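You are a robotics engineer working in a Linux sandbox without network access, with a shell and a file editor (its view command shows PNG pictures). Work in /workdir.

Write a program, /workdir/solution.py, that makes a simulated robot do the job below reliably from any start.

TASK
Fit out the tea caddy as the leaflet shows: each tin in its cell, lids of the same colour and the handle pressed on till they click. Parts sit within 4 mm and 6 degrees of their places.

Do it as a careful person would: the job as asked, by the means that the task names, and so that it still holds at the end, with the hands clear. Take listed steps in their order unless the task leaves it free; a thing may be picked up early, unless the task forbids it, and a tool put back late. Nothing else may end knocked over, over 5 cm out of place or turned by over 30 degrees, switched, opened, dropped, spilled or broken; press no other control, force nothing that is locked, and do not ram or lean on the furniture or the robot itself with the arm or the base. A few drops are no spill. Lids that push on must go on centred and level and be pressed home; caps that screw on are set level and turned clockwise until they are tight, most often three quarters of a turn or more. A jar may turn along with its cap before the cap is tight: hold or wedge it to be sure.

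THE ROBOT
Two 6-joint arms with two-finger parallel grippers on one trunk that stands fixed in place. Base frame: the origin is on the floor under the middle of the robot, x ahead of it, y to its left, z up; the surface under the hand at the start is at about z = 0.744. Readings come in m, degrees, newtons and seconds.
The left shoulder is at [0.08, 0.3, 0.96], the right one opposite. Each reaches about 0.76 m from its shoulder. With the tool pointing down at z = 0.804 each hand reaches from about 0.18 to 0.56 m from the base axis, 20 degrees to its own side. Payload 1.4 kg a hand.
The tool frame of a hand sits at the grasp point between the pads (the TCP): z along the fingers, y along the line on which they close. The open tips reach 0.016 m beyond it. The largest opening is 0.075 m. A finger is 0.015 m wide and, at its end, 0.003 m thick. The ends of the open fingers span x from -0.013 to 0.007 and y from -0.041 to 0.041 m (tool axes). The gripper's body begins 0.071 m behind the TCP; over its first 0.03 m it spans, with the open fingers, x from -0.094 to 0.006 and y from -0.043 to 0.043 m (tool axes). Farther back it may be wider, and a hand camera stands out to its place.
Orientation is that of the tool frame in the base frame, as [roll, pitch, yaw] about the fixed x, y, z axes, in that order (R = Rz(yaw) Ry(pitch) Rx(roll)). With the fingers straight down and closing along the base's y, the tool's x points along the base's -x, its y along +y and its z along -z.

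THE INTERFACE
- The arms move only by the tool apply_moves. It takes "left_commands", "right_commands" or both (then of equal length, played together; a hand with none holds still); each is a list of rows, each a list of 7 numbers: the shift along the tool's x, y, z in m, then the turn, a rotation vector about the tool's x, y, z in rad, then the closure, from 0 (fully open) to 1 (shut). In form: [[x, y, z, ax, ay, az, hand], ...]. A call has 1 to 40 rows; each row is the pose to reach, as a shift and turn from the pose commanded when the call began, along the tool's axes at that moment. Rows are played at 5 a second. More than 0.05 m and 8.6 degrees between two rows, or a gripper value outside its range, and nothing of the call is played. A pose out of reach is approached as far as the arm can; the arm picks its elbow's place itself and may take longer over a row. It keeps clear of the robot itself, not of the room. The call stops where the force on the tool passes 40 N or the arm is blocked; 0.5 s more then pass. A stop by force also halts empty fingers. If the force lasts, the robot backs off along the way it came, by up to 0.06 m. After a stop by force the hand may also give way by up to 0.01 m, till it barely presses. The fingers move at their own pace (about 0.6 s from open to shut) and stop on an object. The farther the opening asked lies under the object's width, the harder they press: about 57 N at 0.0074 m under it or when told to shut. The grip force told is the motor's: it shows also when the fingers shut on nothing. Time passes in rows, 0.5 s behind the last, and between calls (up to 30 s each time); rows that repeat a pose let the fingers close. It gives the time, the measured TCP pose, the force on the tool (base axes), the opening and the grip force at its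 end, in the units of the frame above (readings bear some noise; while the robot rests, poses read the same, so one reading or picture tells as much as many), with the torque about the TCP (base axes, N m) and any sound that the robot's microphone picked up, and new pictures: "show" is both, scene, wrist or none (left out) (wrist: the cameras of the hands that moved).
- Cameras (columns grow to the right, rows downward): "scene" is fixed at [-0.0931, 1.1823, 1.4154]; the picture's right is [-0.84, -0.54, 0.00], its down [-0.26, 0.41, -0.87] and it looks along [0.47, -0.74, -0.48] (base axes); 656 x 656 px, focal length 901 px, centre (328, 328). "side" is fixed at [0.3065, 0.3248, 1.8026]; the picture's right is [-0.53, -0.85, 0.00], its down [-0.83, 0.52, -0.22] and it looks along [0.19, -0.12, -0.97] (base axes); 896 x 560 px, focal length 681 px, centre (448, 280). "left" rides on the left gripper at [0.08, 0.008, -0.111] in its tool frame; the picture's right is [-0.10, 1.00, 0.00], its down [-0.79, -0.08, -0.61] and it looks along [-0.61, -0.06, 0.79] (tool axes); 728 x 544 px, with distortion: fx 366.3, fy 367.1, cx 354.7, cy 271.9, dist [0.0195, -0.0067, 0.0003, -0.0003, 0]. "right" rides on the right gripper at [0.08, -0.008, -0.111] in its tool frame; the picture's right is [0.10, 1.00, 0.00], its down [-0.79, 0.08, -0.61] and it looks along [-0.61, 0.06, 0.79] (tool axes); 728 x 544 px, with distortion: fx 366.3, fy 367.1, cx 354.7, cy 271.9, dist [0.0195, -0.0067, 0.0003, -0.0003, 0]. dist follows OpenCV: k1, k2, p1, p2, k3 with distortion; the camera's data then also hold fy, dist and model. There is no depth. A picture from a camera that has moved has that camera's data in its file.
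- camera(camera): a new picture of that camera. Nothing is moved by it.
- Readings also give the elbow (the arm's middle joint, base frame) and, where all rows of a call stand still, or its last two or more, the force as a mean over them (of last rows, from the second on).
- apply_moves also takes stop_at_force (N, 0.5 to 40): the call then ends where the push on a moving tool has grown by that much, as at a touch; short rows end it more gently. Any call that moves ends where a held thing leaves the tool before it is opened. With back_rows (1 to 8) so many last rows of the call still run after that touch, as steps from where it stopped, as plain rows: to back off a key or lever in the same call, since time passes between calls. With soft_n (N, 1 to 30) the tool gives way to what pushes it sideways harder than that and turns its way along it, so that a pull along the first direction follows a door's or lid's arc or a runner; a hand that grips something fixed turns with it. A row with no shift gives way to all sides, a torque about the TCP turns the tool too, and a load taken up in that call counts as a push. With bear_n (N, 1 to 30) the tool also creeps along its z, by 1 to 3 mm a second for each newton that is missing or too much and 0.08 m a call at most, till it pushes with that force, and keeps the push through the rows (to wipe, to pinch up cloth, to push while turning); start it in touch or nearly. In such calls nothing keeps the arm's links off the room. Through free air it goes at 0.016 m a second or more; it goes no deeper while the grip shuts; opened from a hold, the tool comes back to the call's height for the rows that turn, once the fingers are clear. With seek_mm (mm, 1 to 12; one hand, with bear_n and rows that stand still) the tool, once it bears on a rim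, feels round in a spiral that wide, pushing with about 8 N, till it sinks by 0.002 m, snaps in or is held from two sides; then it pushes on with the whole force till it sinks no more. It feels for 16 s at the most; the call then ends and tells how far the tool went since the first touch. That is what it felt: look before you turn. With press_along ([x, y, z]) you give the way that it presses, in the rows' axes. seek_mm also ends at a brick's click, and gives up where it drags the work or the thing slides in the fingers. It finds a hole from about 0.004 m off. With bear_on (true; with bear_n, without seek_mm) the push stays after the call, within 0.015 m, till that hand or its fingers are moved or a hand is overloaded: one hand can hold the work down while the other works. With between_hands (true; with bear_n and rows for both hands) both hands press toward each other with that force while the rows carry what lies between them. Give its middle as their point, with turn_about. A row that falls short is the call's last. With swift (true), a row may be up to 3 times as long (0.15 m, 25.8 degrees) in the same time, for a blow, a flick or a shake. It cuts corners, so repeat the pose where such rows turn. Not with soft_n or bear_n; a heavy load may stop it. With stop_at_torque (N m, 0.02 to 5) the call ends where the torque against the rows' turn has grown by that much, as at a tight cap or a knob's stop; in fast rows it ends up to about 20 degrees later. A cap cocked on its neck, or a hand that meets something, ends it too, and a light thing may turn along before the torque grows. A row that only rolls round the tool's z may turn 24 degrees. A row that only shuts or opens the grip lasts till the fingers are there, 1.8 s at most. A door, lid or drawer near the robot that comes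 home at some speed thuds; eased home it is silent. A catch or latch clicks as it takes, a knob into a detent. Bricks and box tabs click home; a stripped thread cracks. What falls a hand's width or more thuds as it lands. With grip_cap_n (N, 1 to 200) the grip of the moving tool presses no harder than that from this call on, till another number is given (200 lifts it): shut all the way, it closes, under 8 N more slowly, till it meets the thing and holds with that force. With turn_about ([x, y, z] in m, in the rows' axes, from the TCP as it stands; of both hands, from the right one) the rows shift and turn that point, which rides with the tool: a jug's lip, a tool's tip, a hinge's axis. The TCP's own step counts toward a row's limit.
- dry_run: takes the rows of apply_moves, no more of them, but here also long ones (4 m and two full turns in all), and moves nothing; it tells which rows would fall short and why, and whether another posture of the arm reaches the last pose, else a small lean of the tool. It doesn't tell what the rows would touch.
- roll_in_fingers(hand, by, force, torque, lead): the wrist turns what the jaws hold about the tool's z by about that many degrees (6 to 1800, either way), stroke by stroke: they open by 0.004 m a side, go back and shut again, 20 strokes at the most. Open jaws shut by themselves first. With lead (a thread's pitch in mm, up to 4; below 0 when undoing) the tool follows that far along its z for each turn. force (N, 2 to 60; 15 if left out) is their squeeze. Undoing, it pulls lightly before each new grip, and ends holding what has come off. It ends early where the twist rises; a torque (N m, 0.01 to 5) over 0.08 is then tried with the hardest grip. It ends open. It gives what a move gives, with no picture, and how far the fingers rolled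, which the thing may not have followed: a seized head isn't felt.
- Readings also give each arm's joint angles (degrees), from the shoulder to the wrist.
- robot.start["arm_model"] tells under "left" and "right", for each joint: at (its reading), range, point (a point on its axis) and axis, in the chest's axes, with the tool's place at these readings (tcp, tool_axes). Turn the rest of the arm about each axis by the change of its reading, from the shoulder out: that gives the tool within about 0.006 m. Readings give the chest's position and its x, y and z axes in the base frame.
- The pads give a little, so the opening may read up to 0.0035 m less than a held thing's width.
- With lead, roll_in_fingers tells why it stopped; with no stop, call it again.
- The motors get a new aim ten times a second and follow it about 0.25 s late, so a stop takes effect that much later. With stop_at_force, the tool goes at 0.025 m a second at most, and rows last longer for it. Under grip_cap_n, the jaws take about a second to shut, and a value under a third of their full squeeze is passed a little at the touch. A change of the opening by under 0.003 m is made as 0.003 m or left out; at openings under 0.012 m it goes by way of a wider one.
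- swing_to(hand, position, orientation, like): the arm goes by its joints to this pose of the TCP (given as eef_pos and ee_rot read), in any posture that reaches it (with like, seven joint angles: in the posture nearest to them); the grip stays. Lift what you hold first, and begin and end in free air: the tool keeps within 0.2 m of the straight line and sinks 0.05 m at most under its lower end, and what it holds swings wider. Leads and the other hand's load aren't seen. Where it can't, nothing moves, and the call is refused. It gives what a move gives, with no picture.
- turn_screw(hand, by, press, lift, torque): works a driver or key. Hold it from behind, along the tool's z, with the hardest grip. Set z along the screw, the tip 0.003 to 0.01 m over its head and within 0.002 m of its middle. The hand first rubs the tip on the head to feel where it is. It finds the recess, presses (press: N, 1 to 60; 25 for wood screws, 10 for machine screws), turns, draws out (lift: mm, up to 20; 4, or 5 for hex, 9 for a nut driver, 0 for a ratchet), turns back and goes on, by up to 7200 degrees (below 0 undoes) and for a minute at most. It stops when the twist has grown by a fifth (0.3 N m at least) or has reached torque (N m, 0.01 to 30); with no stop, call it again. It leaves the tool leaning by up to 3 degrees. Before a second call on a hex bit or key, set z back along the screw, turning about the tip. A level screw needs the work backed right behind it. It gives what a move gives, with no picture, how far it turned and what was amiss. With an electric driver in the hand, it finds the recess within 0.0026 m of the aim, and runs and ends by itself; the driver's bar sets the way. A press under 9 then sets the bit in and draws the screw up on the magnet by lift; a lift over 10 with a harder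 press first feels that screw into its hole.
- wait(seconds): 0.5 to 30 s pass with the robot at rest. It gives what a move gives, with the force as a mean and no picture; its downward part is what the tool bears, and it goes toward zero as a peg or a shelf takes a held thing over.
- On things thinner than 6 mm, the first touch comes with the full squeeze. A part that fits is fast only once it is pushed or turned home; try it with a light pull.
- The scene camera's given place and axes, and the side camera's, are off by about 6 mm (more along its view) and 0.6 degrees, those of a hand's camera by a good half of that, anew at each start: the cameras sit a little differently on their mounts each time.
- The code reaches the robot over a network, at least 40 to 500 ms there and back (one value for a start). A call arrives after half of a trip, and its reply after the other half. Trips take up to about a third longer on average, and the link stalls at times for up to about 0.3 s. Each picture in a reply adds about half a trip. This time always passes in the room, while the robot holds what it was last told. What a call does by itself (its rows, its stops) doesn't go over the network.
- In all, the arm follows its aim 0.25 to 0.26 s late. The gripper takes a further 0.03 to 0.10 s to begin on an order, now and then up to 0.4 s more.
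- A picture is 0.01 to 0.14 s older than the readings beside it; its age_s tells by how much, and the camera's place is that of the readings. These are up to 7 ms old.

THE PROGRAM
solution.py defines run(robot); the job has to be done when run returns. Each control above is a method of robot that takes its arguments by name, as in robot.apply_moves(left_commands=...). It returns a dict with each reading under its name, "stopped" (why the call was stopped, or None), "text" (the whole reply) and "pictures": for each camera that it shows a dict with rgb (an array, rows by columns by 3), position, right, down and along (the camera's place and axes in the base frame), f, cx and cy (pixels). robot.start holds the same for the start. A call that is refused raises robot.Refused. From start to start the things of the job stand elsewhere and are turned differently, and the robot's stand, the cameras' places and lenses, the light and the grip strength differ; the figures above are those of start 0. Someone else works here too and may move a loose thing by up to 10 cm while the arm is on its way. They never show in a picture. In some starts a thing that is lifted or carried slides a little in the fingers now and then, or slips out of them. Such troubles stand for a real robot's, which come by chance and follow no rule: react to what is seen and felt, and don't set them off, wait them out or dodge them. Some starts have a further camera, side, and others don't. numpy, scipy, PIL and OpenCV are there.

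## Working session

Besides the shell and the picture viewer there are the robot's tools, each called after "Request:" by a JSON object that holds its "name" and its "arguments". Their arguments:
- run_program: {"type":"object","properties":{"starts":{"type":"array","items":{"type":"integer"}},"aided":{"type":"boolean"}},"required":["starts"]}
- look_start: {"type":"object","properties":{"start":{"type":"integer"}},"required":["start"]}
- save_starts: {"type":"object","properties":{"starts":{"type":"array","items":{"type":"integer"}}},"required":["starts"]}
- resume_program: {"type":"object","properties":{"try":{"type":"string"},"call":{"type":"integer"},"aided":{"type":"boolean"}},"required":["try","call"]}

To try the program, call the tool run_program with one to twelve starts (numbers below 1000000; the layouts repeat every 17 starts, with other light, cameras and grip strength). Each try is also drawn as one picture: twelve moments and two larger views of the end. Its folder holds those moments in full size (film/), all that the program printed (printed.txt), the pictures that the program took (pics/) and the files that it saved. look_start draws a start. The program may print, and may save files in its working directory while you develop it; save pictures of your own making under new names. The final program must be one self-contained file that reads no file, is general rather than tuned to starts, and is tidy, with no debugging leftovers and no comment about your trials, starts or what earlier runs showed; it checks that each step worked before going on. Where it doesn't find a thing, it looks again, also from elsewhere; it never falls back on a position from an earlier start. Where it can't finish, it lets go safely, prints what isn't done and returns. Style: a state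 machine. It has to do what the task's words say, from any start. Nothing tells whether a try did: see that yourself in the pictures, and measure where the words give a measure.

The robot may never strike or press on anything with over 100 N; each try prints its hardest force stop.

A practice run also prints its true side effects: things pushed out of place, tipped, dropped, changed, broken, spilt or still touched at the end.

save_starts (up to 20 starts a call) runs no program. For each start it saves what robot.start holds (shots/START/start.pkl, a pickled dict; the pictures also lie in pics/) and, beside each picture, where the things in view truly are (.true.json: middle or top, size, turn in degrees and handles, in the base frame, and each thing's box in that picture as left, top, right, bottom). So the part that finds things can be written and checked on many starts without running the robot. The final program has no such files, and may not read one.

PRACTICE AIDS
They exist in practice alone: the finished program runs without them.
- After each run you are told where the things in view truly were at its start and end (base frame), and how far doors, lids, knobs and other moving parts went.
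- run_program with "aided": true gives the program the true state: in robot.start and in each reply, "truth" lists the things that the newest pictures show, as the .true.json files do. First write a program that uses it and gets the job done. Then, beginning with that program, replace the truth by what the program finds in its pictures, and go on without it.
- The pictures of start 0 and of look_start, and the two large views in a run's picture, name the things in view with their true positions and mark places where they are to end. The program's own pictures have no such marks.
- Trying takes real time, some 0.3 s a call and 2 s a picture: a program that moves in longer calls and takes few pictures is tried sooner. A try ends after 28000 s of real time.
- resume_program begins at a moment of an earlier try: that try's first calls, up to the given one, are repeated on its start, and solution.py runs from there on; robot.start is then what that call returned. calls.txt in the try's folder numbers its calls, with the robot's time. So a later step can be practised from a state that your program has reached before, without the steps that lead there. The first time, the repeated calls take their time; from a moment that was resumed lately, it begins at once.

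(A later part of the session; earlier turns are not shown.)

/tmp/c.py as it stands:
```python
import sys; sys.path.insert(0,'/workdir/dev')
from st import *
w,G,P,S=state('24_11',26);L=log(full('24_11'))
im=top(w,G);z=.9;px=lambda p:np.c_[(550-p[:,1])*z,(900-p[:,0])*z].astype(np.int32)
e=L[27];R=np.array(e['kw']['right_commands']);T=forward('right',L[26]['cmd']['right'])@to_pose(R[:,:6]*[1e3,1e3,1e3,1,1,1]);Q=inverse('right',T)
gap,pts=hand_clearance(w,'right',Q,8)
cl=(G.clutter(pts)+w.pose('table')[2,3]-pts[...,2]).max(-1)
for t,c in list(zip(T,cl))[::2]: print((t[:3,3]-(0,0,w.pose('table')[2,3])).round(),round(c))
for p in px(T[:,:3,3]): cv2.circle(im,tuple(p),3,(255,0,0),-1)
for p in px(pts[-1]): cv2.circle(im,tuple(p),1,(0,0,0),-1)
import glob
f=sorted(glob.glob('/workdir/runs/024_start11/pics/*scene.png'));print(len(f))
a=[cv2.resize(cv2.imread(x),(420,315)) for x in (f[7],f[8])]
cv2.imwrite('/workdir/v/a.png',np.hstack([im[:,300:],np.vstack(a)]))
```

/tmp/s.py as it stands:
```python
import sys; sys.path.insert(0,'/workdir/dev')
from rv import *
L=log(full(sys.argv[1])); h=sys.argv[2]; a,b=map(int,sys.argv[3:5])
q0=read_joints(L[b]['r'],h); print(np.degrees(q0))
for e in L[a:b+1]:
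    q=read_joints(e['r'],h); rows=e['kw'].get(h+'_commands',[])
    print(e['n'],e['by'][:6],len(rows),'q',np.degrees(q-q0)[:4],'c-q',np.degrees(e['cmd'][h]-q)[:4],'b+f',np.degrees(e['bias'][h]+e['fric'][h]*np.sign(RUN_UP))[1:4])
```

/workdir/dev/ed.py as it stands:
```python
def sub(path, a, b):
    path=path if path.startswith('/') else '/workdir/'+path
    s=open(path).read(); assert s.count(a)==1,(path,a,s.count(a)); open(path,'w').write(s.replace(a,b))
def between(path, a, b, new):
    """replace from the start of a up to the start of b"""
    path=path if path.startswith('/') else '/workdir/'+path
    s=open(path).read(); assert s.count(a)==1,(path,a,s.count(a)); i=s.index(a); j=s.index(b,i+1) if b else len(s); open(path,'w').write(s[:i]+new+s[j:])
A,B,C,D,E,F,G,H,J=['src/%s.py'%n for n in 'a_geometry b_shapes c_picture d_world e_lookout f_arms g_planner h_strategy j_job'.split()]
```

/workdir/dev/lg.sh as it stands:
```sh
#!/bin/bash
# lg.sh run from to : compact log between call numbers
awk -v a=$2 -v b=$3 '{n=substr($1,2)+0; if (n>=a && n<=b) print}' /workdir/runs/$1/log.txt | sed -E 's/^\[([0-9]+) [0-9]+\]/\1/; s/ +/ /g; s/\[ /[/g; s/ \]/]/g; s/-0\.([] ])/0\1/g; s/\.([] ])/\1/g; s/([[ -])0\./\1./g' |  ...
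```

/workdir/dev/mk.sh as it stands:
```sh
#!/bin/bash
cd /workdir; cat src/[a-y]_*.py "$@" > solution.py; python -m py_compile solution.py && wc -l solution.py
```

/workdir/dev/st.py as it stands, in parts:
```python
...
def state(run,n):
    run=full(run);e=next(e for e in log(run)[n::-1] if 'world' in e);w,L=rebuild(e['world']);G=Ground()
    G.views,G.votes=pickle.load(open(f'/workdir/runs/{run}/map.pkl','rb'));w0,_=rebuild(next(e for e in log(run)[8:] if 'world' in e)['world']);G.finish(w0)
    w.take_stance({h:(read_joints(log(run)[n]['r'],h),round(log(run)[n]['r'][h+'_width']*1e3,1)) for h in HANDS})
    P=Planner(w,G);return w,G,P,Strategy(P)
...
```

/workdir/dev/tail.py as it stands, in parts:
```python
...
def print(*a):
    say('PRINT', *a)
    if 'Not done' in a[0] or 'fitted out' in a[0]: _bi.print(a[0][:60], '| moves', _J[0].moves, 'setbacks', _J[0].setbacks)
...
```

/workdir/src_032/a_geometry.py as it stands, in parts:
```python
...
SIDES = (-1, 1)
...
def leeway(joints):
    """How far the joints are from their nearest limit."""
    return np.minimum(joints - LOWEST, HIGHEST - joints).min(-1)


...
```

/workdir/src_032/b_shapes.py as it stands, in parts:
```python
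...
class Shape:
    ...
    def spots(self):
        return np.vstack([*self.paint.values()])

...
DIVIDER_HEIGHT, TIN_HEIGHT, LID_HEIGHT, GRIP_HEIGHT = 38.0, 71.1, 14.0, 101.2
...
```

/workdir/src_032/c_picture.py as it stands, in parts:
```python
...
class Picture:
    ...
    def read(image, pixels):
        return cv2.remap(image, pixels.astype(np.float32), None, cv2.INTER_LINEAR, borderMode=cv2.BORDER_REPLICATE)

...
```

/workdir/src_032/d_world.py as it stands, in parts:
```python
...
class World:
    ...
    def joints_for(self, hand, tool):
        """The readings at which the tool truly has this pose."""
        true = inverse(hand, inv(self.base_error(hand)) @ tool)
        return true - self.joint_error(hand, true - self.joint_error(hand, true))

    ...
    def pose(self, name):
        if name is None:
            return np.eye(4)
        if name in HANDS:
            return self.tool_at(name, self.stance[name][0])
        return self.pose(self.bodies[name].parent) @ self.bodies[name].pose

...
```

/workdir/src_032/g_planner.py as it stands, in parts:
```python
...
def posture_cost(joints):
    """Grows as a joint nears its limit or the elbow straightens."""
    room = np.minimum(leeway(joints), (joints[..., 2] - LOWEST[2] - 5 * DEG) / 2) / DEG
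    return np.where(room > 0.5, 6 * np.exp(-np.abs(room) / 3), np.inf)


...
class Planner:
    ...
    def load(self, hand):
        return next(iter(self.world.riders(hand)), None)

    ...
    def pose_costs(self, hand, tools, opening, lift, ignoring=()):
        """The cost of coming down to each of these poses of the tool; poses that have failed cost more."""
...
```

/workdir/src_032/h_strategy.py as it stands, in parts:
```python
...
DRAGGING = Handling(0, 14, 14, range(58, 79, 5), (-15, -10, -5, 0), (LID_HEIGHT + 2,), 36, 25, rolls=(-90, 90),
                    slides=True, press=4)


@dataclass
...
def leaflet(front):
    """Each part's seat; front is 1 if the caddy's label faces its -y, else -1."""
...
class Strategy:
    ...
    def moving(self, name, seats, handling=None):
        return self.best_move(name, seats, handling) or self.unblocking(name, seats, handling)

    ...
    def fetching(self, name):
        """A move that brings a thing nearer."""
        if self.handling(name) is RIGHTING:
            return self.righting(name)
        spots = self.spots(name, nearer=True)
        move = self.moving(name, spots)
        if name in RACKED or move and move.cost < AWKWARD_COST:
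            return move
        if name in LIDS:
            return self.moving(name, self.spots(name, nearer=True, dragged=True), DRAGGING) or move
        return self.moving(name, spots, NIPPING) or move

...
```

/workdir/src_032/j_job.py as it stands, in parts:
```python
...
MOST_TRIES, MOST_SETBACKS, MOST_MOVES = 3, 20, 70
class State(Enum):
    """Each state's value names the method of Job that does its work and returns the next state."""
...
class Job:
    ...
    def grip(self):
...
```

View /workdir/v/a.png

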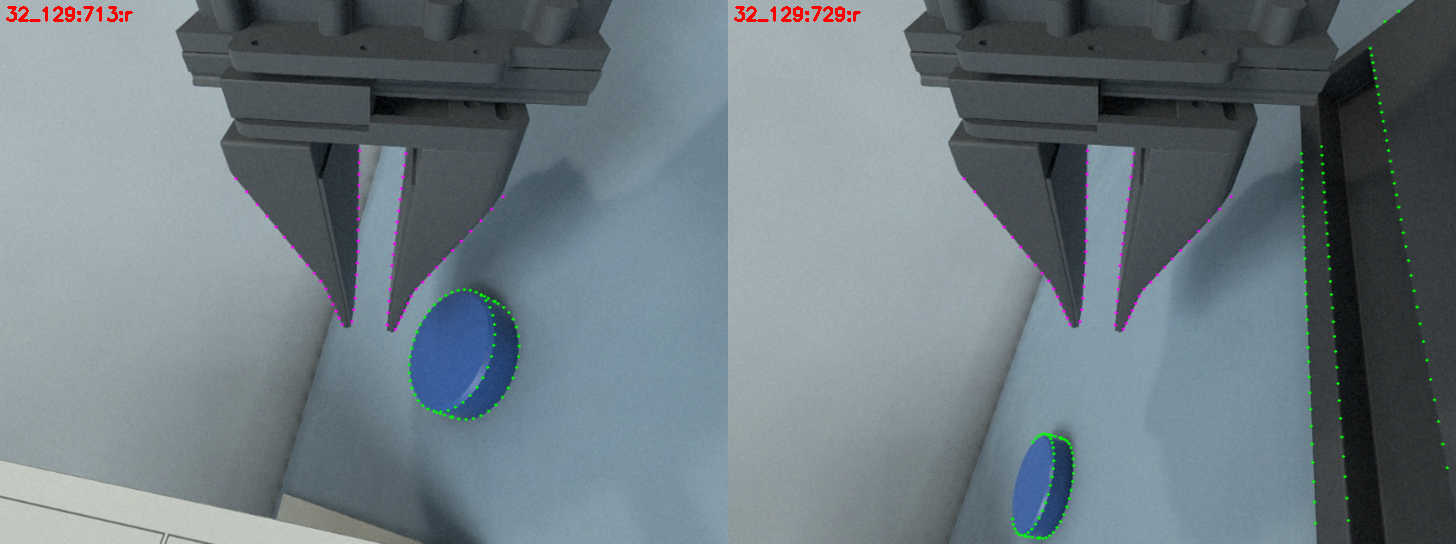

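```bash
cd /workdir; export OMP_NUM_THREADS=1; cat > dev/drags.py <<'E'
import pickle,numpy as np,glob,re,sys
np.set_printoptions(precision=1,suppress=True,linewidth=200)
for d in sorted(glob.glob('/workdir/runs/0[23][0-9]_*')):
    if int(d[14:17])<int(sys.argv[1]): continue
    try: T=open(d+'/log.txt').read().split('\n')
    except Exception: continue
    L=None;k=0
    for i,l in enumerate(T):
        if '== MOVE' in l: nm=' '.join(l.split('MOVE ')[1].split()[:2]); hand=l.split('MOVE ')[1].split()[2]
        if l.endswith('SLIDE') and 'lid' in nm and k<4:
            k+=1
            L=L or pickle.load(open(d+'/log.pkl','rb')); n=int(l[1:].split()[0])
            m=next((int(x[1:].split()[0]) for x in T[i:] if '== MOVE' in x),len(L)-1); r=next(int(x[1:].split()[0]) for x in T[i:] if x.endswith(('RELEASE','RECOVER')))
            a=L[n]['poses'][nm][:3,3];b=L[m]['poses'][nm][:3,3];H=L[n+1]['poses'][hand];tip=lambda j:(L[j]['poses'][hand]@[1.5,0,15.9,1])[:3]
            u=H[:2,2]/np.linalg.norm(H[:2,2]);R=np.array([u,[-u[1],u[0]]])
            print(d[14:],n,'tilt %.0f roll %.0f'%(np.degrees(np.arccos(-H[2,2])),np.degrees(np.arctan2(H[2,1],H[2,0]))),'tip',R@(tip(n+1)-a)[:2],'hand',R@(tip(r)-tip(n+1))[:2],'lid',R@(b-a)[:2],'z',np.array([tip(j)[2]-a[2] for j in range(n+1,min(r,n+6)+1)]))
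E
python dev/drags.py 20; grep -n "LID_HEIGHT\|def gripper_shape" -A1 src/b_shapes.py | head -20; grep -n "def gripper_shape" -A16 src/b_shapes.py; grep -n "LOWEST" src/a_geometry.py
```

```text
028_start10 505 tilt 58 roll -90 tip [-4.4 -0.4] hand [-2.7  9.3] lid [-3.8  9.4] z [21.9 23.3 22.1]
028_start10 519 tilt 58 roll -90 tip [6.  0.1] hand [-10.6   3.7] lid [-10.3   3.3] z [20.9 22.2 23. ]
028_start10 563 tilt 58 roll -91 tip [4.5 2.5] hand [-134.8  -27.9] lid [-123.9  -27.5] z [17.8 17.2 16.  14.9 14.2 14.2]
028_start13 475 tilt 59 roll -91 tip [7.1 0. ] hand [ -4.8 -10.6] lid [ -2.1 -11. ] z [18.4 21.  20.4]
028_start6 513 tilt 58 roll -90 tip [6.3 1.8] hand [-63.3  53. ] lid [-58.5  50.7] z [18.7 20.2 20.5 20.5 20.7 20.9]
031_start115 446 tilt 58 roll 90 tip [ 7.1 -5.3] hand [-12.5 -20. ] lid [ -6.5 -22.6] z [17.2 19.6 19.7 18.9]
031_start115 460 tilt 59 roll -91 tip [-7.9 -0.9] hand [-55.   74.4] lid [-36.7  49.5] z [18.8 20.9 21.5 21.1 12.3  7.9]
031_start115 477 tilt 59 roll -91 tip [6.1 0.5] hand [-51.   79.2] lid [-40.8  57.1] z [18.  20.6 20.7 21.  21.1 21.7]
031_start115 493 tilt 58 roll -90 tip [5.1 0.9] hand [-21.3  -5.9] lid [-18.8  -5.9] z [18.2 20.2 20.5 20. ]
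031_start117 297 tilt 58 roll -91 tip [3.3 0.7] hand [-19.8  42. ] lid [-19.2  39.5] z [20.5 21.5 20.9 21.7 21.5]
032_start129 715 tilt 58 roll 90 tip [ 4.6 -0.4] hand [-136.5  -46.8] lid [-11.3  -8.1] z [18.5 19.2 15.4  3.8  3.1  3.1]
032_start129 737 tilt 58 roll 90 tip [4.7 0.4] hand [-139.8  -40.8] lid [-13.5  -5.5] z [19.6 19.7  5.1  4.3  3.9  3.5]
032_start129 758 tilt 58 roll 90 tip [ 5.7 -0.5] hand [-139.1  -43.9] lid [-13.8  -7.9] z [19.1 19.6  5.2  4.6  4.2  3.9]
032_start129 779 tilt 59 roll 90 tip [6.5 0.3] hand [-139.6  -49.1] lid [-13.7  -4.8] z [19.3 19.5  5.2  4.6  4.5  4.1]
032_start132 492 tilt 59 roll 90 tip [ 5.3 -0.9] hand [-17.6 -18. ] lid [-12.6 -20.6] z [18.9 19.5 20.  19. ]
032_start132 513 tilt 58 roll -90 tip [4.2 0.5] hand [-71.8  99.7] lid [-64.  89.] z [18.9 20.4 20.2 20.6 20.6 20.7]
032_start132 593 tilt 58 roll 91 tip [ 5.7 -2.9] hand [-106.7  -23.3] lid [-101.9  -23.3] z [17.4 19.4 19.5 19.8 20.1 20.2]
91:DIVIDER_HEIGHT, TIN_HEIGHT, LID_HEIGHT, GRIP_HEIGHT = 38.0, 71.1, 14.0, 101.2
92-
--
149:    return Shape([drum((25.7, 0), (25.7, 12.7), (24.3, LID_HEIGHT))], rings=[(25.5, 0), (25.6, 12.7)],
150:                 brows=[(24.4, LID_HEIGHT)], flanks=[(25.7, 0, 11), (25.7, 0, 12)],
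151:                 paint={colour: drum((22, LID_HEIGHT), (12, LID_HEIGHT), (25.7, 7))})
152-
--
154:def gripper_shape(opening):
155-    """A finger's corners are given as x, the distance behind the pad's face, and z."""
154:def gripper_shape(opening):
155-    """A finger's corners are given as x, the distance behind the pad's face, and z."""
156-    tip, knee, hip = (7.05, 2.85, 15.9), (7.15, 7.6, -11.15), (7.5, 25.1, -53.9)
157-    heel, ankle, root = (-3.85, 0, 15.9), (-16.65, 0, 2.1), (-50.05, 2.25, -35)
158-    waist = [knee, (7, 0, -11), (-28, 1, -11), (-28, 7, -11)]
159-    pieces = [[tip, (7, 0, 15.9), heel, (-3.85, 2.8, 15.9), ankle, *waist],
160-              [*waist, root, hip, (7, 2, -54), (-68, 3, -54), (-68, 25, -54)]]
161-    outline = np.array([(tip, knee), (knee, hip), ((7.05, 0, 15.9), heel), (heel, ankle), (ankle, root)])
162-    solids = [box((-96, 6), 43, (-84, -66)), drum((29, -84), (29, -195)) - (44, 0, 0)]
163-    lines = []
164-    for side in SIDES:
165-        solids += [(np.array(piece) + (0, opening / 2, 0)) * (1, side, 1)
166-                   for piece in (*pieces, box((-96, 7.4), (2, 25), (-68, -54)))]
167-        lines += list((outline + (0, opening / 2, 0)) * (1, side, 1))
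168-    return Shape(solids + [box((-96, 7.4), opening / 2 + 3, (-70, -62))], lines)
169-
170-
118:LOWEST = np.array([-120, -80, -72, -85, -85, -114]) * DEG
154:    elbow = np.arccos(np.clip(cosine, -1, np.cos(LOWEST[2] + FOREARM_BEND)))
173:    return np.minimum(joints - LOWEST, HIGHEST - joints).min(-1)
185:    return np.clip(lifted, np.minimum(LOWEST, joints), np.maximum(HIGHEST, joints))
203:    return joints if joints[2] > LOWEST[2] else inverse(hand, forward(hand, joints))
```

```bash
cd /workdir/dev; python - <<'E'
from ed import *
sub(H,'''                    slides=True, press=4)
''','''                    slides=True, press=4)
RAKING = replace(DRAGGING, tilts=range(52, 71, 3), offsets=(27,), heights=(LID_HEIGHT,))
''')
sub(H,'''            return self.moving(name, self.spots(name, nearer=True, dragged=True), DRAGGING) or move
''','''            spots = self.spots(name, nearer=True, dragged=True)
            return self.moving(name, spots, RAKING) or self.moving(name, spots, DRAGGING) or move
''')
E
cd ..; export OMP_NUM_THREADS=1; cat > dev/cont.py <<'E'
def test(job):
    w = job.world
    if w.bodies['green tin'].parent == 'caddy':
        job.front = min(SIDES, key=lambda f: norm((leaflet(f)['green tin'].pose - w.bodies['green tin'].pose)[:3, 3])); job.strategy.seats = leaflet(job.front)
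    job.strategy.arranged = True
    job.survey = lambda: State.CHOOSE
    job.moves = MOST_MOVES - LEFT
    job.run()
E
dev/mk.sh dev/tail.py; python - <<'E'
import sys; sys.path.insert(0,'/workdir/dev')
from st import *
for run,n,nm in (('32_129',671,'blue lid'),('32_129',708,'blue lid'),('32_132',485,'orange lid'),('32_132',500,'orange lid'),('31_115',440,'orange lid'),('28_13',468,'orange lid'),('31_117',292,'blue lid')):
    w,G,P,S=state(run,n); S.todo=[nm,'handle']
    sp=S.spots(nm,nearer=True,dragged=True)
    for h in (RAKING,DRAGGING):
        m=S.moving(nm,sp,h)
        print(run,n,m and (m.name,m.hand,round(m.cost,1),round(np.degrees(np.arccos(-m.grip[2,2]))),w.pose(nm)[:2,3].round(),m.seat.pose[:2,3].round(),np.degrees(w.joints_for(m.hand,w.pose(m.name)@m.grip)).round()))
E
```

```text
2392 solution.py
32_129 671 ('handle', 'right', np.float64(2.1), 25, array([ 794., -161.]), array([ 380., -200.]), array([ 10.,  57., -42.,  56., -22., -65.]))
32_129 671 ('blue lid', 'right', np.float64(20.7), 58, array([ 794., -161.]), array([ 780., -180.]), array([  4.,  88., -60.,  -2., -13.,  83.]))
32_129 708 ('blue lid', 'right', np.float64(11.3), 67, array([ 795., -159.]), array([ 690., -220.]), array([  9.,  90., -55., -18.,   8.,  95.]))
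32_129 708 ('blue lid', 'right', np.float64(7.3), 58, array([ 795., -159.]), array([ 670., -190.]), array([  9.,  79., -42., -12.,   7.,  96.]))
32_132 485 ('handle', 'right', np.float64(1.8), 3, array([ 796., -209.]), array([ 380., -230.]), array([ 12.,  57., -40.,  68.,   0., -88.]))
32_132 485 ('orange lid', 'right', np.float64(14.9), 58, array([ 796., -209.]), array([ 780., -220.]), array([ 10.,  84., -52.,   0.,  26., 106.]))
32_132 500 ('orange lid', 'right', np.float64(13.7), 55, array([ 774., -221.]), array([ 760., -220.]), array([  6.,  86., -57.,   4.,  13.,  99.]))
32_132 500 ('orange lid', 'right', np.float64(12.6), 58, array([ 774., -221.]), array([ 730., -140.]), array([ 15.,  88., -60.,   3.,  22., -76.]))
31_115 440 ('handle', 'right', np.float64(1.7), 3, array([ 797., -207.]), array([ 380., -230.]), array([ 12.,  56., -41.,  69.,   0., -89.]))
31_115 440 ('orange lid', 'right', np.float64(14.8), 58, array([ 797., -207.]), array([ 780., -220.]), array([ 10.,  83., -51.,   1.,  26., 107.]))
28_13 468 ('orange lid', 'right', np.float64(11.2), 52, array([ 744., -163.]), array([ 740., -170.]), array([  7.,  81., -47.,   1.,  -2.,  88.]))
28_13 468 ('orange lid', 'right', np.float64(11.5), 58, array([ 744., -163.]), array([ 740., -170.]), array([ 22.,  82., -46.,  -3.,  27., -73.]))
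31_117 292 ('blue lid', 'left', np.float64(9.3), 67, array([655., 144.]), array([640., 150.]), array([ -5.,  74., -18., -28.,  31., -74.]))
31_117 292 ('blue lid', 'left', np.float64(6.6), 58, array([655., 144.]), array([640., 150.]), array([ -4.,  67., -13., -15.,  29., -68.]))
```

```bash
cd /workdir; export OMP_NUM_THREADS=1; (echo "LEFT = 6"; cat dev/cont.py) > /tmp/c.py; python dev/res.py 32_129 708 /tmp/c.py; sed -n 707,710p runs/032_start129/calls.txt | cut -c1-100
```

```text
2416 solution.py
707 1706.0 s apply_moves
708 1706.8 s apply_moves
709 1708.7 s swing_to
710 1713.5 s apply_moves
```

Request:
{"name": "resume_program", "arguments": {"try": "032_start129", "call": 708, "aided": true}}

```text
start 129: the program ran to its end; ended at 1866 s after 71 calls; force stops 0; side effects: none; picture: runs/033_start129/film.png
truly, at the start (base frame, m): tea caddy middle [0.589, 0.099, 0.763], turned -105.0 degrees; long divider middle [0.57, -0.166, 0.765], turned -101.0 degrees; short divider middle [0.491, -0.15, 0.765], turned -101.0 degrees; short divider middle [0.531, -0.158, 0.765], turned -101.0 degrees; green tea tin middle [0.493, 0.503, 0.777], turned 131.0 degrees; red tea tin middle [0.753, 0.211, 0.777], turned 7.0 degrees; yellow tea tin middle [0.544, 0.361, 0.777], turned 153.0 degrees; blue tea tin middle [0.716, 0.053, 0.777], turned 108.0 degrees; orange tea tin middle [0.681, 0.45, 0.777], turned 3.0 degrees; purple tea tin middle [0.472, 0.183, 0.777], turned 46.0 degrees; green tin lid middle [0.439, -0.003, 0.748], turned 5.0 degrees; red tin lid middle [0.368, 0.181, 0.748], turned 164.0 degrees; yellow tin lid middle [0.44, -0.312, 0.748], turned -146.0 degrees; blue tin lid middle [0.793, -0.158, 0.748], turned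 -36.0 degrees; orange tin lid middle [0.337, -0.13, 0.748], turned -81.0 degrees; purple tin lid middle [0.454, 0.364, 0.748], turned -61.0 degrees
truly, at the end (base frame, m): tea caddy middle [0.462, 0.076, 0.763], turned -92.0 degrees; long divider middle [0.461, 0.076, 0.766], turned -92.0 degrees; short divider middle [0.462, 0.106, 0.766], turned 178.0 degrees; short divider middle [0.461, 0.047, 0.766], turned 178.0 degrees; green tea tin middle [0.49, 0.136, 0.783], turned 89.0 degrees; red tea tin middle [0.489, 0.077, 0.783], turned -75.0 degrees; yellow tea tin middle [0.487, 0.016, 0.783], turned 100.0 degrees; blue tea tin middle [0.433, 0.135, 0.783], turned 145.0 degrees; orange tea tin middle [0.43, 0.077, 0.783], turned 21.0 degrees; purple tea tin middle [0.429, 0.02, 0.783], turned 112.0 degrees; green tin lid middle [0.49, 0.136, 0.816], turned 123.0 degrees; red tin lid middle [0.489, 0.077, 0.816], turned -105.0 degrees; yellow tin lid middle [0.487, 0.016, 0.816], turned -98.0 degrees; blue tin lid middle [0.79, -0.157, 0.748], turned -36.0 degrees; orange tin lid middle [0.43, 0.077, 0.816], turned -54.0 degrees; purple tin lid middle [0.429, 0.02, 0.816], turned 80.0 degrees
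Not done: blue lid, handle | moves 71 setbacks 0
```

```bash
cd /workdir; export OMP_NUM_THREADS=1; python dev/drags.py 33; dev/lg.sh 033_start129 0 80 130 | grep -E "MOVE|settle|look"; python dev/rv.py 33_129:6:r 33_129:40:r
```

```text
033_start129 11 tilt 58 roll -90 tip [0.6 1.9] hand [-133.6   17.1] lid [-16.9  -3.9] z [18.6 18.   3.8  2.9  2.6  2.6]
033_start129 34 tilt 59 roll -90 tip [1.8 1.7] hand [-131.5   23.1] lid [-16.3  -4.5] z [18.9 19.2  4.9  4.   3.6  3.4]
033_start129 56 tilt 58 roll -91 tip [-8.7  2.1] hand [-132.  -12.] lid [-13.1  -6.1] z [19.4  6.4  5.5  4.9  4.5  4.5]
3 look lr ca ra grL reL yeL orL puL yeT blT puT ha 11 
3 == MOVE blue lid right -> table cost 11.6 tilt 67 from [795 -163] to [710 -200]
6 look r blL 1 
6 == MOVE blue lid right -> table cost 8.1 tilt 58 from [806 -157] to [680 -190]
9 look r blL 1 
10 settle 1 2 [1.2 -1.3 -.9 0 -.3 0]
24 look rl ca blL 5 
24 == MOVE blue lid right -> table cost 11.9 tilt 67 from [791 -166] to [700 -190]
27 look r blL 1 
27 == MOVE blue lid right -> table cost 8.3 tilt 58 from [807 -157] to [680 -180]
30 look r blL 1 
33 settle 3 2 [.7 -.9 2.2 0 -.1 .2]
47 look rl ca blL 6 
47 == MOVE blue lid right -> table cost 12.9 tilt 61 from [791 -164] to [670 -210]
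50 look r blL 1 
50 == MOVE blue lid right -> table cost 8.5 tilt 58 from [805 -156] to [680 -190]
53 look r blL 1 
55 settle 2 2 [-.1 1.2 -.6 0 0 .5]
69 look rl ca blL 6 
71 look lrs ca ra blL 11 
33_129:6:r blli .08/1.00/0/.7
33_129:40:r ra .33/.22/4/1.0; blli .06/.93/0/.1
```

```bash
cd /workdir; export OMP_NUM_THREADS=1; sed -n 111,135p src/a_geometry.py; dev/mk.sh dev/tail.py; python - <<'E'
import sys; sys.path.insert(0,'/workdir/dev')
from st import *
w,G,P,S=state('33_129',9); nm='blue lid'
print(w.pose(nm)[:3,3], np.degrees(w.values['right offset']),np.degrees(w.values['right sag']))
for off in (18,22,27):
  for t in range(58,79,4):
    h=replace(RAKING,tilts=(t,),offsets=(off,))
    T=w.pose(nm)@h.grips;c=P.pose_costs('right',T,h.opening,h.lift);j=w.joints_for('right',T);pc=posture_cost(j)
    k=np.unravel_index(np.argmax(leeway(j)),c.shape)
    print(off,t,'%.1f %.1f'%(c.min(),pc.min()),np.degrees(j[k]).round())
E
```

```text
# ---------------------------------------------------------------- the arms' kinematics

SHOULDER = {"left": np.array([60.0, 300.0, 960.0]), "right": np.array([60.0, -300.0, 960.0])}
UPPER_ARM, FOREARM, FOREARM_BEND = 264.0, np.hypot(245, 60), np.arctan2(245, 60)
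JOINTS = (((0, 0, 0), "z", 1), ((20, 0, 0), "y", 1), ((0, 0, UPPER_ARM), "y", 1),
          ((245, 0, 60), "y", 1), ((74, 0, 0), "z", -1), ((0, 0, 0), "x", 1))
FLANGE = shift(166.3, 0, -44) @ turn("y", 90 * DEG)
LOWEST = np.array([-120, -80, -72, -85, -85, -114]) * DEG
HIGHEST = np.array([120, 112, 80, 85, 85, 114]) * DEG
SWING, LIFT, PLANE, ALL = (np.isin(range(6), joints) for joints in (0, 1, (1, 2, 3), range(6)))


def links(hand, joints):
    """The poses of the six joints and of the tool."""
    pose, poses = shift(*SHOULDER[hand]), []
    for k, (offset, axis, sign) in enumerate(JOINTS):
        pose = pose @ shift(*offset) @ turn(axis, sign * joints[..., k])
        poses.append(pose)
    return poses + [pose @ FLANGE]


def forward(hand, joints):
    return links(hand, joints)[-1]


2392 solution.pyTraceback (most recent call last):
  File "<stdin>", line 3, in <module>
  File "/workdir/dev/st.py", line 6, in state
    G.views,G.votes=pickle.load(open(f'/workdir/runs/{run}/map.pkl','rb'));w0,_=rebuild(next(e for e in log(run)[8:] if 'world' in e)['world']);G.finish(w0)
                                ~~~~^^^^^^^^^^^^^^^^^^^^^^^^^^^^^^^^^^^^^
FileNotFoundError: [Errno 2] No such file or directory: '/workdir/runs/033_start129/map.pkl'
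```

```bash
cd /workdir; export OMP_NUM_THREADS=1; cp runs/032_start129/map.pkl runs/033_start129/; python - <<'E'
import sys; sys.path.insert(0,'/workdir/dev')
from st import *
w,_,P,S=state('33_129',9); nm='blue lid'; P.ground=state('32_129',708)[1]
print(w.pose(nm)[:3,3], np.degrees(w.values['right offset']).round(1),np.degrees(w.values['right sag']).round(1))
for off in (18,27):
  for t in range(58,79,4):
    h=replace(RAKING,tilts=(t,),offsets=(off,))
    T=w.pose(nm)@h.grips;c=P.pose_costs('right',T,h.opening,h.lift);j=w.joints_for('right',T);pc=posture_cost(j)
    k=np.unravel_index(np.argmax(leeway(j)),c.shape)
    print(off,t,'%.1f %.1f'%(c.min(),pc.min()),np.degrees(j[k]).round())
E
```

```text
[ 805.64 -157.06  742.21] [-0.1  0.7 -1.4  6.   0.2 -1. ] [0.7 0.2 0.4 5.1 0.  0. ]
18 58 inf inf [  1.  89. -71.  81. -57. -17.]
18 62 inf inf [  1.  90. -71.  84. -61. -19.]
18 66 inf 1.9 [ 12.  91. -60. -13.  18. 100.]
18 70 inf 0.8 [ 11.  91. -55. -22. -20. -96.]
18 74 inf 0.6 [ 10.  92. -53. -29. -20. -95.]
18 78 inf 0.7 [ 12.  94. -54. -35.  20.  96.]
27 58 inf inf [  2.  89. -71.  80. -57. -15.]
27 62 inf inf [  2.  90. -71.  83. -61. -18.]
27 66 inf inf [  1.  91. -71.  66. -66.  -0.]
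27 70 inf inf [  0.  91. -71.  66. -70.  -1.]
27 74 inf inf [ 11.  99. -67. -22.  19.  97.]
27 78 inf inf [ 12. 101. -68. -28.  20.  96.]
```

```bash
cd /workdir; export OMP_NUM_THREADS=1; python - <<'E'
import pickle,numpy as np,glob
np.set_printoptions(precision=1,suppress=True,linewidth=200)
def show(run,ns):
    L=pickle.load(open('runs/%s/log.pkl'%run,'rb'));W=[e for e in L if 'world' in e]
    for n in ns:
        e=next((e for e in W if e['n']>=n),W[-1]);v=e['world']['values']
        print(run[4:],e['n'],*(np.degrees(v[h+k])[:6 if k==' offset' else 4] for h in('left','right') for k in(' offset',' sag')))
show('032_start129',(8,25,64,100,200,304,400,671,708,729,800))
show('033_start129',(3,6,9,24,27))
for r in sorted(glob.glob('runs/032_*')): show(r[5:],(440,))
E
dev/lg.sh 032_start129 64 125 130 | grep -v -E "^[0-9]+ [A-Z]+$"
```

```text
start129 8 [ 0.6  0.7 -0.   0.8  3.1  2.7] [ 0.   0.6 -0.1  2.4] [-0.1  0.4  0.2  5.   0.4 -1. ] [ 0.   0.4 -0.   2.4]
start129 25 [ 0.6  0.7 -0.   0.9  3.1  2.7] [ 0.   0.5 -0.1  2.4] [-0.1  0.3  0.1  5.3  0.4 -1. ] [ 0.   0.4 -0.1  2.5]
start129 64 [0.7 0.7 0.2 0.8 3.1 2.6] [ 0.   0.5 -0.2  2.2] [-0.1  0.3  0.1  5.3  0.4 -1. ] [ 0.   0.5 -0.1  2.6]
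start129 101 [0.6 0.7 0.2 0.9 3.2 2.6] [ 0.   0.5 -0.2  2.1] [-0.   0.5 -0.2  5.4  0.3 -1.1] [0.3 0.2 0.  3.2]
start129 200 [0.6 0.6 0.2 0.9 3.2 2.6] [ 0.   0.5 -0.1  2.1] [ 0.2  0.5 -0.8  5.9  0.2 -0.9] [0.7 0.3 0.2 4. ]
start129 304 [0.7 0.6 0.1 0.9 3.2 2.6] [ 0.   0.5 -0.1  2.1] [ 0.3  0.5 -1.1  6.1  0.2 -0.8] [0.6 0.4 0.2 4.5]
start129 402 [0.6 0.6 0.3 0.8 3.2 2.5] [ 0.   0.6 -0.1  2.1] [ 0.2  0.6 -1.2  6.2  0.3 -0.9] [0.9 0.3 0.1 4.2]
start129 671 [0.6 0.6 0.4 0.7 3.2 2.6] [-0.2  0.5 -0.1  2. ] [ 0.1  0.7 -1.2  6.1  0.2 -1. ] [0.9 0.2 0.3 4.6]
start129 708 [0.6 0.6 0.4 0.7 3.2 2.6] [-0.2  0.5 -0.1  2. ] [ 0.   0.7 -1.4  6.   0.2 -1. ] [0.7 0.2 0.4 5. ]
start129 729 [0.5 0.6 0.4 0.7 3.2 2.6] [-0.2  0.5 -0.1  2. ] [-0.1  0.7 -1.4  6.   0.2 -1. ] [0.7 0.2 0.4 5.1]
start129 814 [0.4 0.6 0.4 0.7 3.2 2.6] [-0.2  0.5 -0.1  2. ] [-0.1  0.7 -1.6  6.   0.2 -1. ] [0.4 0.2 0.9 4.3]
start129 3 [0.6 0.6 0.4 0.7 3.2 2.6] [-0.2  0.5 -0.1  2. ] [ 0.   0.7 -1.4  6.   0.2 -1. ] [0.7 0.2 0.4 5. ]
start129 6 [0.5 0.6 0.4 0.7 3.2 2.6] [-0.2  0.5 -0.1  2. ] [-0.1  0.7 -1.4  6.   0.2 -1. ] [0.7 0.2 0.4 5.1]
start129 9 [0.5 0.6 0.4 0.7 3.2 2.6] [-0.2  0.5 -0.1  2. ] [-0.1  0.7 -1.4  6.   0.2 -1. ] [0.7 0.2 0.4 5.1]
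start129 24 [0.5 0.6 0.4 0.7 3.2 2.6] [-0.2  0.5 -0.1  2. ] [-0.1  0.7 -1.4  6.   0.2 -1. ] [0.7 0.2 0.4 5. ]
start129 27 [0.5 0.6 0.4 0.7 3.2 2.6] [-0.2  0.5 -0.1  2. ] [-0.1  0.7 -1.4  6.   0.2 -1. ] [0.7 0.2 0.5 4.6]
start123 441 [-0.2  0.5 -0.6 -1.7 -0.9 -0.5] [-0.1  0.4 -0.5  2.3] [-0.2  1.   0.7 -1.8 -0.5 -1.3] [ 0.   0.4 -0.3  1.3]
start124 441 [-0.3  0.5  0.   0.2 -0.9  0.4] [-0.2  0.4 -0.2  2.1] [ 0.1  0.1  0.7 -1.  -0.1 -0.7] [-0.1  0.5 -0.2  1.7]
start125 445 [ 0.3 -0.  -0.   0.7  1.6 -2.6] [ 0.4  0.7 -0.3  1.7] [ 0.1  0.2  0.5  1.2  0.8 -2.1] [-0.2  0.4  0.   2.1]
start126 444 [ 0.4  0.6 -0.  -2.3  2.4  2.2] [-0.1  0.5 -0.3  1.8] [0.7 0.7 0.1 0.6 3.5 0.6] [ 0.1  0.4 -0.1  2.4]
start127 442 [-0.6  0.3  0.1 -0.5 -2.5  3.3] [-0.   0.7 -0.1  2. ] [ 0.3  0.6  0.4  1.1  0.8 -0.5] [-0.1  0.4  0.1  2.3]
start128 441 [-0.1  0.1  0.1  0.2 -0.2  1.7] [ 0.1  0.6 -0.2  2.2] [-0.1  0.1  0.  -4.8  0.3  1.3] [ 0.   0.6 -0.2  2. ]
start129 442 [0.6 0.6 0.3 0.8 3.1 2.5] [ 0.2  0.5 -0.1  2. ] [ 0.2  0.6 -1.2  6.2  0.2 -0.9] [0.9 0.3 0.1 4.2]
start130 442 [ 0.5  0.   0.4  1.5  1.3 -0.4] [ 0.   0.5 -0.1  2.1] [-0.  -0.  -0.  -1.5 -0.2 -2. ] [ 0.1  0.4 -0.2  2.4]
start131 447 [ 0.3  0.6  0.5 -0.3  0.7 -2.4] [-0.1  0.5 -0.2  1.6] [-0.6 -0.4 -0.1 -2.3 -2.6 -0. ] [-0.6  0.3 -0.2  2.1]
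start132 441 [-0.2  0.5  0.7  1.2  0.  -5.2] [-0.2  0.7 -0.2  1.8] [ 0.   0.3 -0.1  2.5 -0.2  0.6] [-0.   0.4 -0.1  2.6]
start133 441 [ 0.1 -0.3  0.7  0.3 -0.2 -2.4] [-0.1  0.5 -0.4  1.7] [-0.2  0.1 -0.  -1.  -1.1 -5.2] [ 0.1  0.6 -0.3  2.6]
start99 441 [-0.  -0.3  0.6  0.2 -0.3 -2.4] [ 0.   0.5 -0.2  1.7] [-0.2 -0.1  0.1 -1.  -1.1 -5.1] [-0.1  0.5 -0.2  2.3]
64 look lr ca ra 12 [.4 -1.2 -.1 .4 .1 -.1] lean [0 0]
64 == MOVE long divider right -> caddy cost 4.2 tilt 26 from [570 -168] to [470 77]
68 look r ca ra loD 8 
69 settle 1 2 [-.2 2 -.7 .1 0 .2]
70 go [-.2 -1.1 -.1 .1 0 -.1] 
70 settle 0 1.50 [-.2 -1.1 -.1 .1 0 -.1]
71 fingers .00 4.20 56.70
72 go [1 .1 2.3 0 -.1 .3] 
75 look lr ca ra loD 12 [-4.6 9.3 49.8 -4.6 9.3 48.9] lean [.3 -.1]
76 settle 1 3 [-1.4 -1 1.5 .1 .1 .1]
85 settle 9 .30 [-3.5 0 -6.5 .1 .4 .1]
86 look lr ca ra loD 12 [.2 .7 42.3 .2 .5 42.8] lean [-.2 .2]
90 settle 4 .30 [-1.1 .3 -3.3 0 .2 .2]
91 look lr ca ra loD 12 [-.6 1.2 40.3 -.6 .7 40.3] lean [0 .1]
100 settle 9 .30 [-2.2 -.3 -5.2 .1 .3 .1]
101 look lr ca ra loD 11 [1 .2 41.9 1 -.1 42.6] lean [-.2 .4]
107 settle 6 .30 [-2.1 -.4 -5.2 .1 .3 .1]
108 look lr ca ra loD 12 [0 1.5 42.8 0 1.3 42.5] lean [.1 .1]
109 dip [-1.5 2.9 36.1 -1.5 2.7 34.2] lean [.6 -.4]
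110 look lr ca ra loD 11 [-.8 2.7 36.7 -.8 2.4 36] lean [.2 -.4]
111 push [0 0 -3] felt [-13.1, -11.1, 3.2] [1 1.8 35.5 1 1.8 35.7] lean [0 -.4]
112 look lr ca ra loD 11 [.1 2.4 36 .1 2.1 36] lean [0 -.5]
113 push [0 0 -6] felt [-12.0, -10.1, 5.5] [-.6 4.3 29.2 -.6 4.3 28.9] lean [.1 -1.3]
114 look lr ca ra loD 11 [3.9 .2 29.6 3.2 -.6 45.3] lean [-5.1 -.6]
115 go [-3.9 .8 -5.6 0 .4 -.1] [5.8 -3 47.2 5 -3.4 64.5] lean [-5.6 0]
124 settle 9 .30 [-6.1 -.5 -10.7 0 .7 .2]
125 look lr ca ra loD 12 [-4.1 9.1 38.2 -4.1 7.6 40.9] lean [-.9 -.6]
```

```bash
cd /workdir; export OMP_NUM_THREADS=1; sed -i 's/^RAKING = .*/RAKING = replace(DRAGGING, tilts=range(52, 77, 3), offsets=(24,))/' src/h_strategy.py; (echo "LEFT = 6"; cat dev/cont.py) > /tmp/c.py; python dev/res.py 32_129 708 /tmp/c.py; python - <<'E'
import pickle
L=pickle.load(open('runs/033_start129/log.pkl','rb'))
for e in L:
    t=e['r'].get('truth')
    if t:
        for c,v in (t.items() if isinstance(t,dict) else [(0,t)]):
            for x in (v if isinstance(v,list) else v.get('things',[])):
                if 'blue tin lid' in str(x.get('name')): print(e['n'],x.get('centre'),end='; ')
E
```

```text
2416 solution.py
0 [0.793, -0.158, 0.748]; 1 [0.793, -0.158, 0.748]; 2 [0.793, -0.158, 0.748]; 3 [0.793, -0.158, 0.748]; 4 [0.793, -0.158, 0.748]; 5 [0.793, -0.158, 0.748]; 6 [0.793, -0.158, 0.748]; 7 [0.793, -0.158, 0.748]; 8 [0.793, -0.158, 0.748]; 9 [0.793, -0.158, 0.748]; 10 [0.793, -0.158, 0.748]; 11 [0.793, -0.158, 0.748]; 12 [0.793, -0.158, 0.748]; 13 [0.792, -0.158, 0.748]; 14 [0.792, -0.157, 0.748]; 15 [0.792, -0.157, 0.748]; 16 [0.792, -0.157, 0.748]; 17 [0.792, -0.157, 0.748]; 18 [0.792, -0.157, 0.748]; 19 [0.792, -0.157, 0.748]; 20 [0.792, -0.157, 0.748]; 21 [0.792, -0.157, 0.748]; 22 [0.792, -0.157, 0.748];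 23 [0.792, -0.157, 0.748]; 24 [0.792, -0.157, 0.748]; 25 [0.792, -0.157, 0.748]; 26 [0.792, -0.157, 0.748]; 27 [0.792, -0.157, 0.748]; 28 [0.792, -0.157, 0.748]; 29 [0.792, -0.157, 0.748]; 30 [0.792, -0.157, 0.748]; 31 [0.792, -0.157, 0.748]; 32 [0.792, -0.157, 0.748]; 33 [0.792, -0.157, 0.748]; 34 [0.792, -0.157, 0.748]; 35 [0.792, -0.157, 0.748]; 36 [0.792, -0.157, 0.748]; 37 [0.791, -0.157, 0.748]; 38 [0.791, -0.157, 0.748]; 39 [0.791, -0.157, 0.748]; 40 [0.791, -0.157, 0.748]; 41 [0.791, -0.157, 0.748]; 42 [0.791, -0.157, 0.748]; 43 [0.791, -0.157, 0.748]; 44 [0.791, -0.157, 0.748]; 45 [0.791, -0.157, 0.748]; 46 [0.791, -0.157, 0.748]; 47 [0.791, -0.157, 0.748]; 48 [0.791, -0.157, 0.748]; 49 [0.791, -0.157, 0.748]; 50 [0.791, -0.157, 0.748]; 51 [0.791, -0.157, 0.748]; 52 [0.791, -0.157, 0.748]; 53 [0.791, -0.157, 0.748]; 54 [0.791, -0.157, 0.748]; 55 [0.791, -0.157, 0.748]; 56 [0.791, -0.157, 0.748]; 57 [0.791, -0.157, 0.748]; 58 [0.79, -0.157, 0.748]; 59 [0.79, -0.157, 0.748]; 60 [0.79, -0.157, 0.748]; 61 [0.79, -0.157, 0.748]; 62 [0.79, -0.157, 0.748]; 63 [0.79, -0.157, 0.748]; 64 [0.79, -0.157, 0.748]; 65 [0.79, -0.157, 0.748]; 66 [0.79, -0.157, 0.748]; 67 [0.79, -0.157, 0.748]; 68 [0.79, -0.157, 0.748]; 69 [0.79, -0.157, 0.748]; 70 [0.79, -0.157, 0.748]; 71 [0.79, -0.157, 0.748]; 
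```

Request:
{"name": "resume_program", "arguments": {"try": "032_start129", "call": 708, "aided": true}}

```text
start 129: the program ran to its end; ended at 1978 s after 113 calls; force stops 0; side effects: none; picture: runs/034_start129/film.png
truly, at the start (base frame, m): tea caddy middle [0.589, 0.099, 0.763], turned -105.0 degrees; long divider middle [0.57, -0.166, 0.765], turned -101.0 degrees; short divider middle [0.491, -0.15, 0.765], turned -101.0 degrees; short divider middle [0.531, -0.158, 0.765], turned -101.0 degrees; green tea tin middle [0.493, 0.503, 0.777], turned 131.0 degrees; red tea tin middle [0.753, 0.211, 0.777], turned 7.0 degrees; yellow tea tin middle [0.544, 0.361, 0.777], turned 153.0 degrees; blue tea tin middle [0.716, 0.053, 0.777], turned 108.0 degrees; orange tea tin middle [0.681, 0.45, 0.777], turned 3.0 degrees; purple tea tin middle [0.472, 0.183, 0.777], turned 46.0 degrees; green tin lid middle [0.439, -0.003, 0.748], turned 5.0 degrees; red tin lid middle [0.368, 0.181, 0.748], turned 164.0 degrees; yellow tin lid middle [0.44, -0.312, 0.748], turned -146.0 degrees; blue tin lid middle [0.793, -0.158, 0.748], turned -36.0 degrees; orange tin lid middle [0.337, -0.13, 0.748], turned -81.0 degrees; purple tin lid middle [0.454, 0.364, 0.748], turned -61.0 degrees
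truly, at the end (base frame, m): tea caddy middle [0.46, 0.075, 0.763], turned -91.0 degrees; long divider middle [0.46, 0.075, 0.766], turned -91.0 degrees; short divider middle [0.46, 0.104, 0.766], turned 179.0 degrees; short divider middle [0.46, 0.046, 0.766], turned 179.0 degrees; green tea tin middle [0.489, 0.135, 0.783], turned 90.0 degrees; red tea tin middle [0.488, 0.076, 0.783], turned -74.0 degrees; yellow tea tin middle [0.486, 0.016, 0.783], turned 100.0 degrees; blue tea tin middle [0.43, 0.132, 0.783], turned 145.0 degrees; orange tea tin middle [0.429, 0.076, 0.783], turned 22.0 degrees; purple tea tin middle [0.428, 0.019, 0.783], turned 112.0 degrees; green tin lid middle [0.489, 0.135, 0.816], turned 124.0 degrees; red tin lid middle [0.488, 0.076, 0.816], turned -104.0 degrees; yellow tin lid middle [0.486, 0.016, 0.816], turned -97.0 degrees; blue tin lid middle [0.43, 0.132, 0.816], turned -12.0 degrees; orange tin lid middle [0.429, 0.076, 0.816], turned -54.0 degrees; purple tin lid middle [0.428, 0.019, 0.816], turned 81.0 degrees
The caddy is fitted out. | moves 70 setbacks 1
```

```bash
cd /workdir; export OMP_NUM_THREADS=1; python dev/drags.py 34; dev/lg.sh 034_start129 0 120 150 | grep -E "MOVE|PRINT|REPLY"; echo; dev/lg.sh 032_start125 511 580 130 | grep -E "MOVE|settle|dip|look|push" | cut -c1-100 | sed 's/ca ra ha//; s/ca ha//'
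```

```text
034_start129 15 tilt 72 roll 89 tip [29.5 -0.6] hand [-95.5 -86.6] lid [-90.6 -69.2] z [20.  20.3 18.2 16.9 15.8 15.2]
3 == MOVE blue lid right -> table cost 9.1 tilt 64 from [795 -163] to [680 -220]
6 == MOVE blue lid right -> table cost 15.5 tilt 70 from [805 -156] to [700 -220]
28 == MOVE blue lid right -> blue tin cost 3.8 tilt 39 from [705 -204] to [434 130]
50 REPLY None ['heard: snap']
54 == MOVE handle right -> caddy cost .8 tilt 30 from [380 -199] to [461 70]
64 REPLY stopped in row 8 (right hand): the held thing left the tool; the commanded pose is now the measured one ['stopped in row 8 (right hand): the 
65 PRINT LIFT: stopped in row 8 (right hand): the held thing left the tool; the commanded pose is now the measured one
68 == MOVE handle right -> caddy cost .8 tilt 30 from [387 -195] to [462 70]
106 REPLY None ['heard: snap']
113 PRINT The caddy is fitted out.

511 look rl ca blL 6 [-.5 -.7 0] lean [.1 -.2]
511 == MOVE handle right -> caddy cost .3 tilt 10 from [370 -270] to [456 -6]
514 look r  4 
515 settle 1 2 [-1.7 .5 -.6 -.4 .3 .3]
516 settle 0 1.50 [-.1 -.4 -.1 -.2 .2 -.1]
522 look lr  11 [5.9 -1.5 23.4 5.9 -1.4 27.7] lean [-1.2 .5]
523 settle 1 3 [1 -.9 2.3 .6 -.1 -.8]
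527 settle 4 .35 [-1.2 0 -2.7 .1 .2 .2]
528 look lr  12 [.4 .9 22.8 .4 .1 23.4] lean [-.2 -.3]
532 settle 4 .35 [-2.3 -.7 -6.2 .1 .5 .1]
533 look lr  12 [-.3 1.9 26.6 -.3 1.4 26.8] lean [-.1 -.8]
537 settle 4 .35 [-2.6 -.4 -5.8 .1 .4 .1]
538 look lr  11 [-.3 2.1 26.3 -.3 1.5 26.5] lean [-.1 -.7]
538 settle 0 .35 [-2 -.3 -6 .1 .4 .2]
539 dip [0 -.1 18.9 0 -.7 19.6] lean [-.2 0]
540 look lr  11 [-.6 .2 20.1 -.6 -.3 19.4] lean [.2 0]
542 settle 1 .35 [-1.5 .2 -2.9 -.1 .2 .3]
543 look lr  11 [0 .5 23.7 0 -.4 22.5] lean [.3 0]
548 settle 5 .35 [-.9 -.1 -2.5 -.2 .1 .3]
549 look lr  11 [-.5 1.5 24.4 -.5 .7 22.8] lean [.5 -.2]
549 settle 0 .35 [-1.2 -.4 -3.2 -.2 .2 .2]
550 dip [-.2 -.4 20 -.2 -1.1 18.6] lean [.4 .3]
551 look lr  11 [.5 .1 21.1 .5 -1 20.7] lean [.1 .3]
559 settle 7 .35 [-1.8 -.7 -5.6 -.1 .3 .2]
560 look lr ca 10 [-.5 2.1 26.1 -.5 1.4 25.3] lean [.2 -.4]
564 settle 4 .35 [-1.6 -.5 -3.1 -.1 .3 .2]
565 look lr ca 10 [-.4 2 23.9 -.5 1.3 23] lean [.2 -.4]
565 settle 0 .35 [-1.1 -.4 -3 -.1 .2 .2]
566 dip [-.4 .7 20.9 -.4 0 20.2] lean [.2 0]
567 look lr  11 [-.2 1.5 21.4 -.2 .5 21] lean [.1 -.1]
571 settle 3 .35 [-2.6 -.3 -5.5 -.1 .5 .2]
572 look lr ca 10 [-.4 1.7 26.5 -.5 .8 25.6] lean [.3 -.9]
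572 settle 0 .35 [-2.1 -.3 -5.7 -.1 .5 .2]
573 dip [-.3 -.4 20.3 -.3 -1.2 19.7] lean [.2 -.2]
574 look lr  11 [-.1 0 20.7 -.1 -.9 20.3] lean [.1 -.2]
577 settle 2 .35 [-2.1 -.3 -4.8 0 .2 -.2]
578 look lr ca 10 [1.5 1.5 25 1.5 2 24.8] lean [.1 -.3]
```

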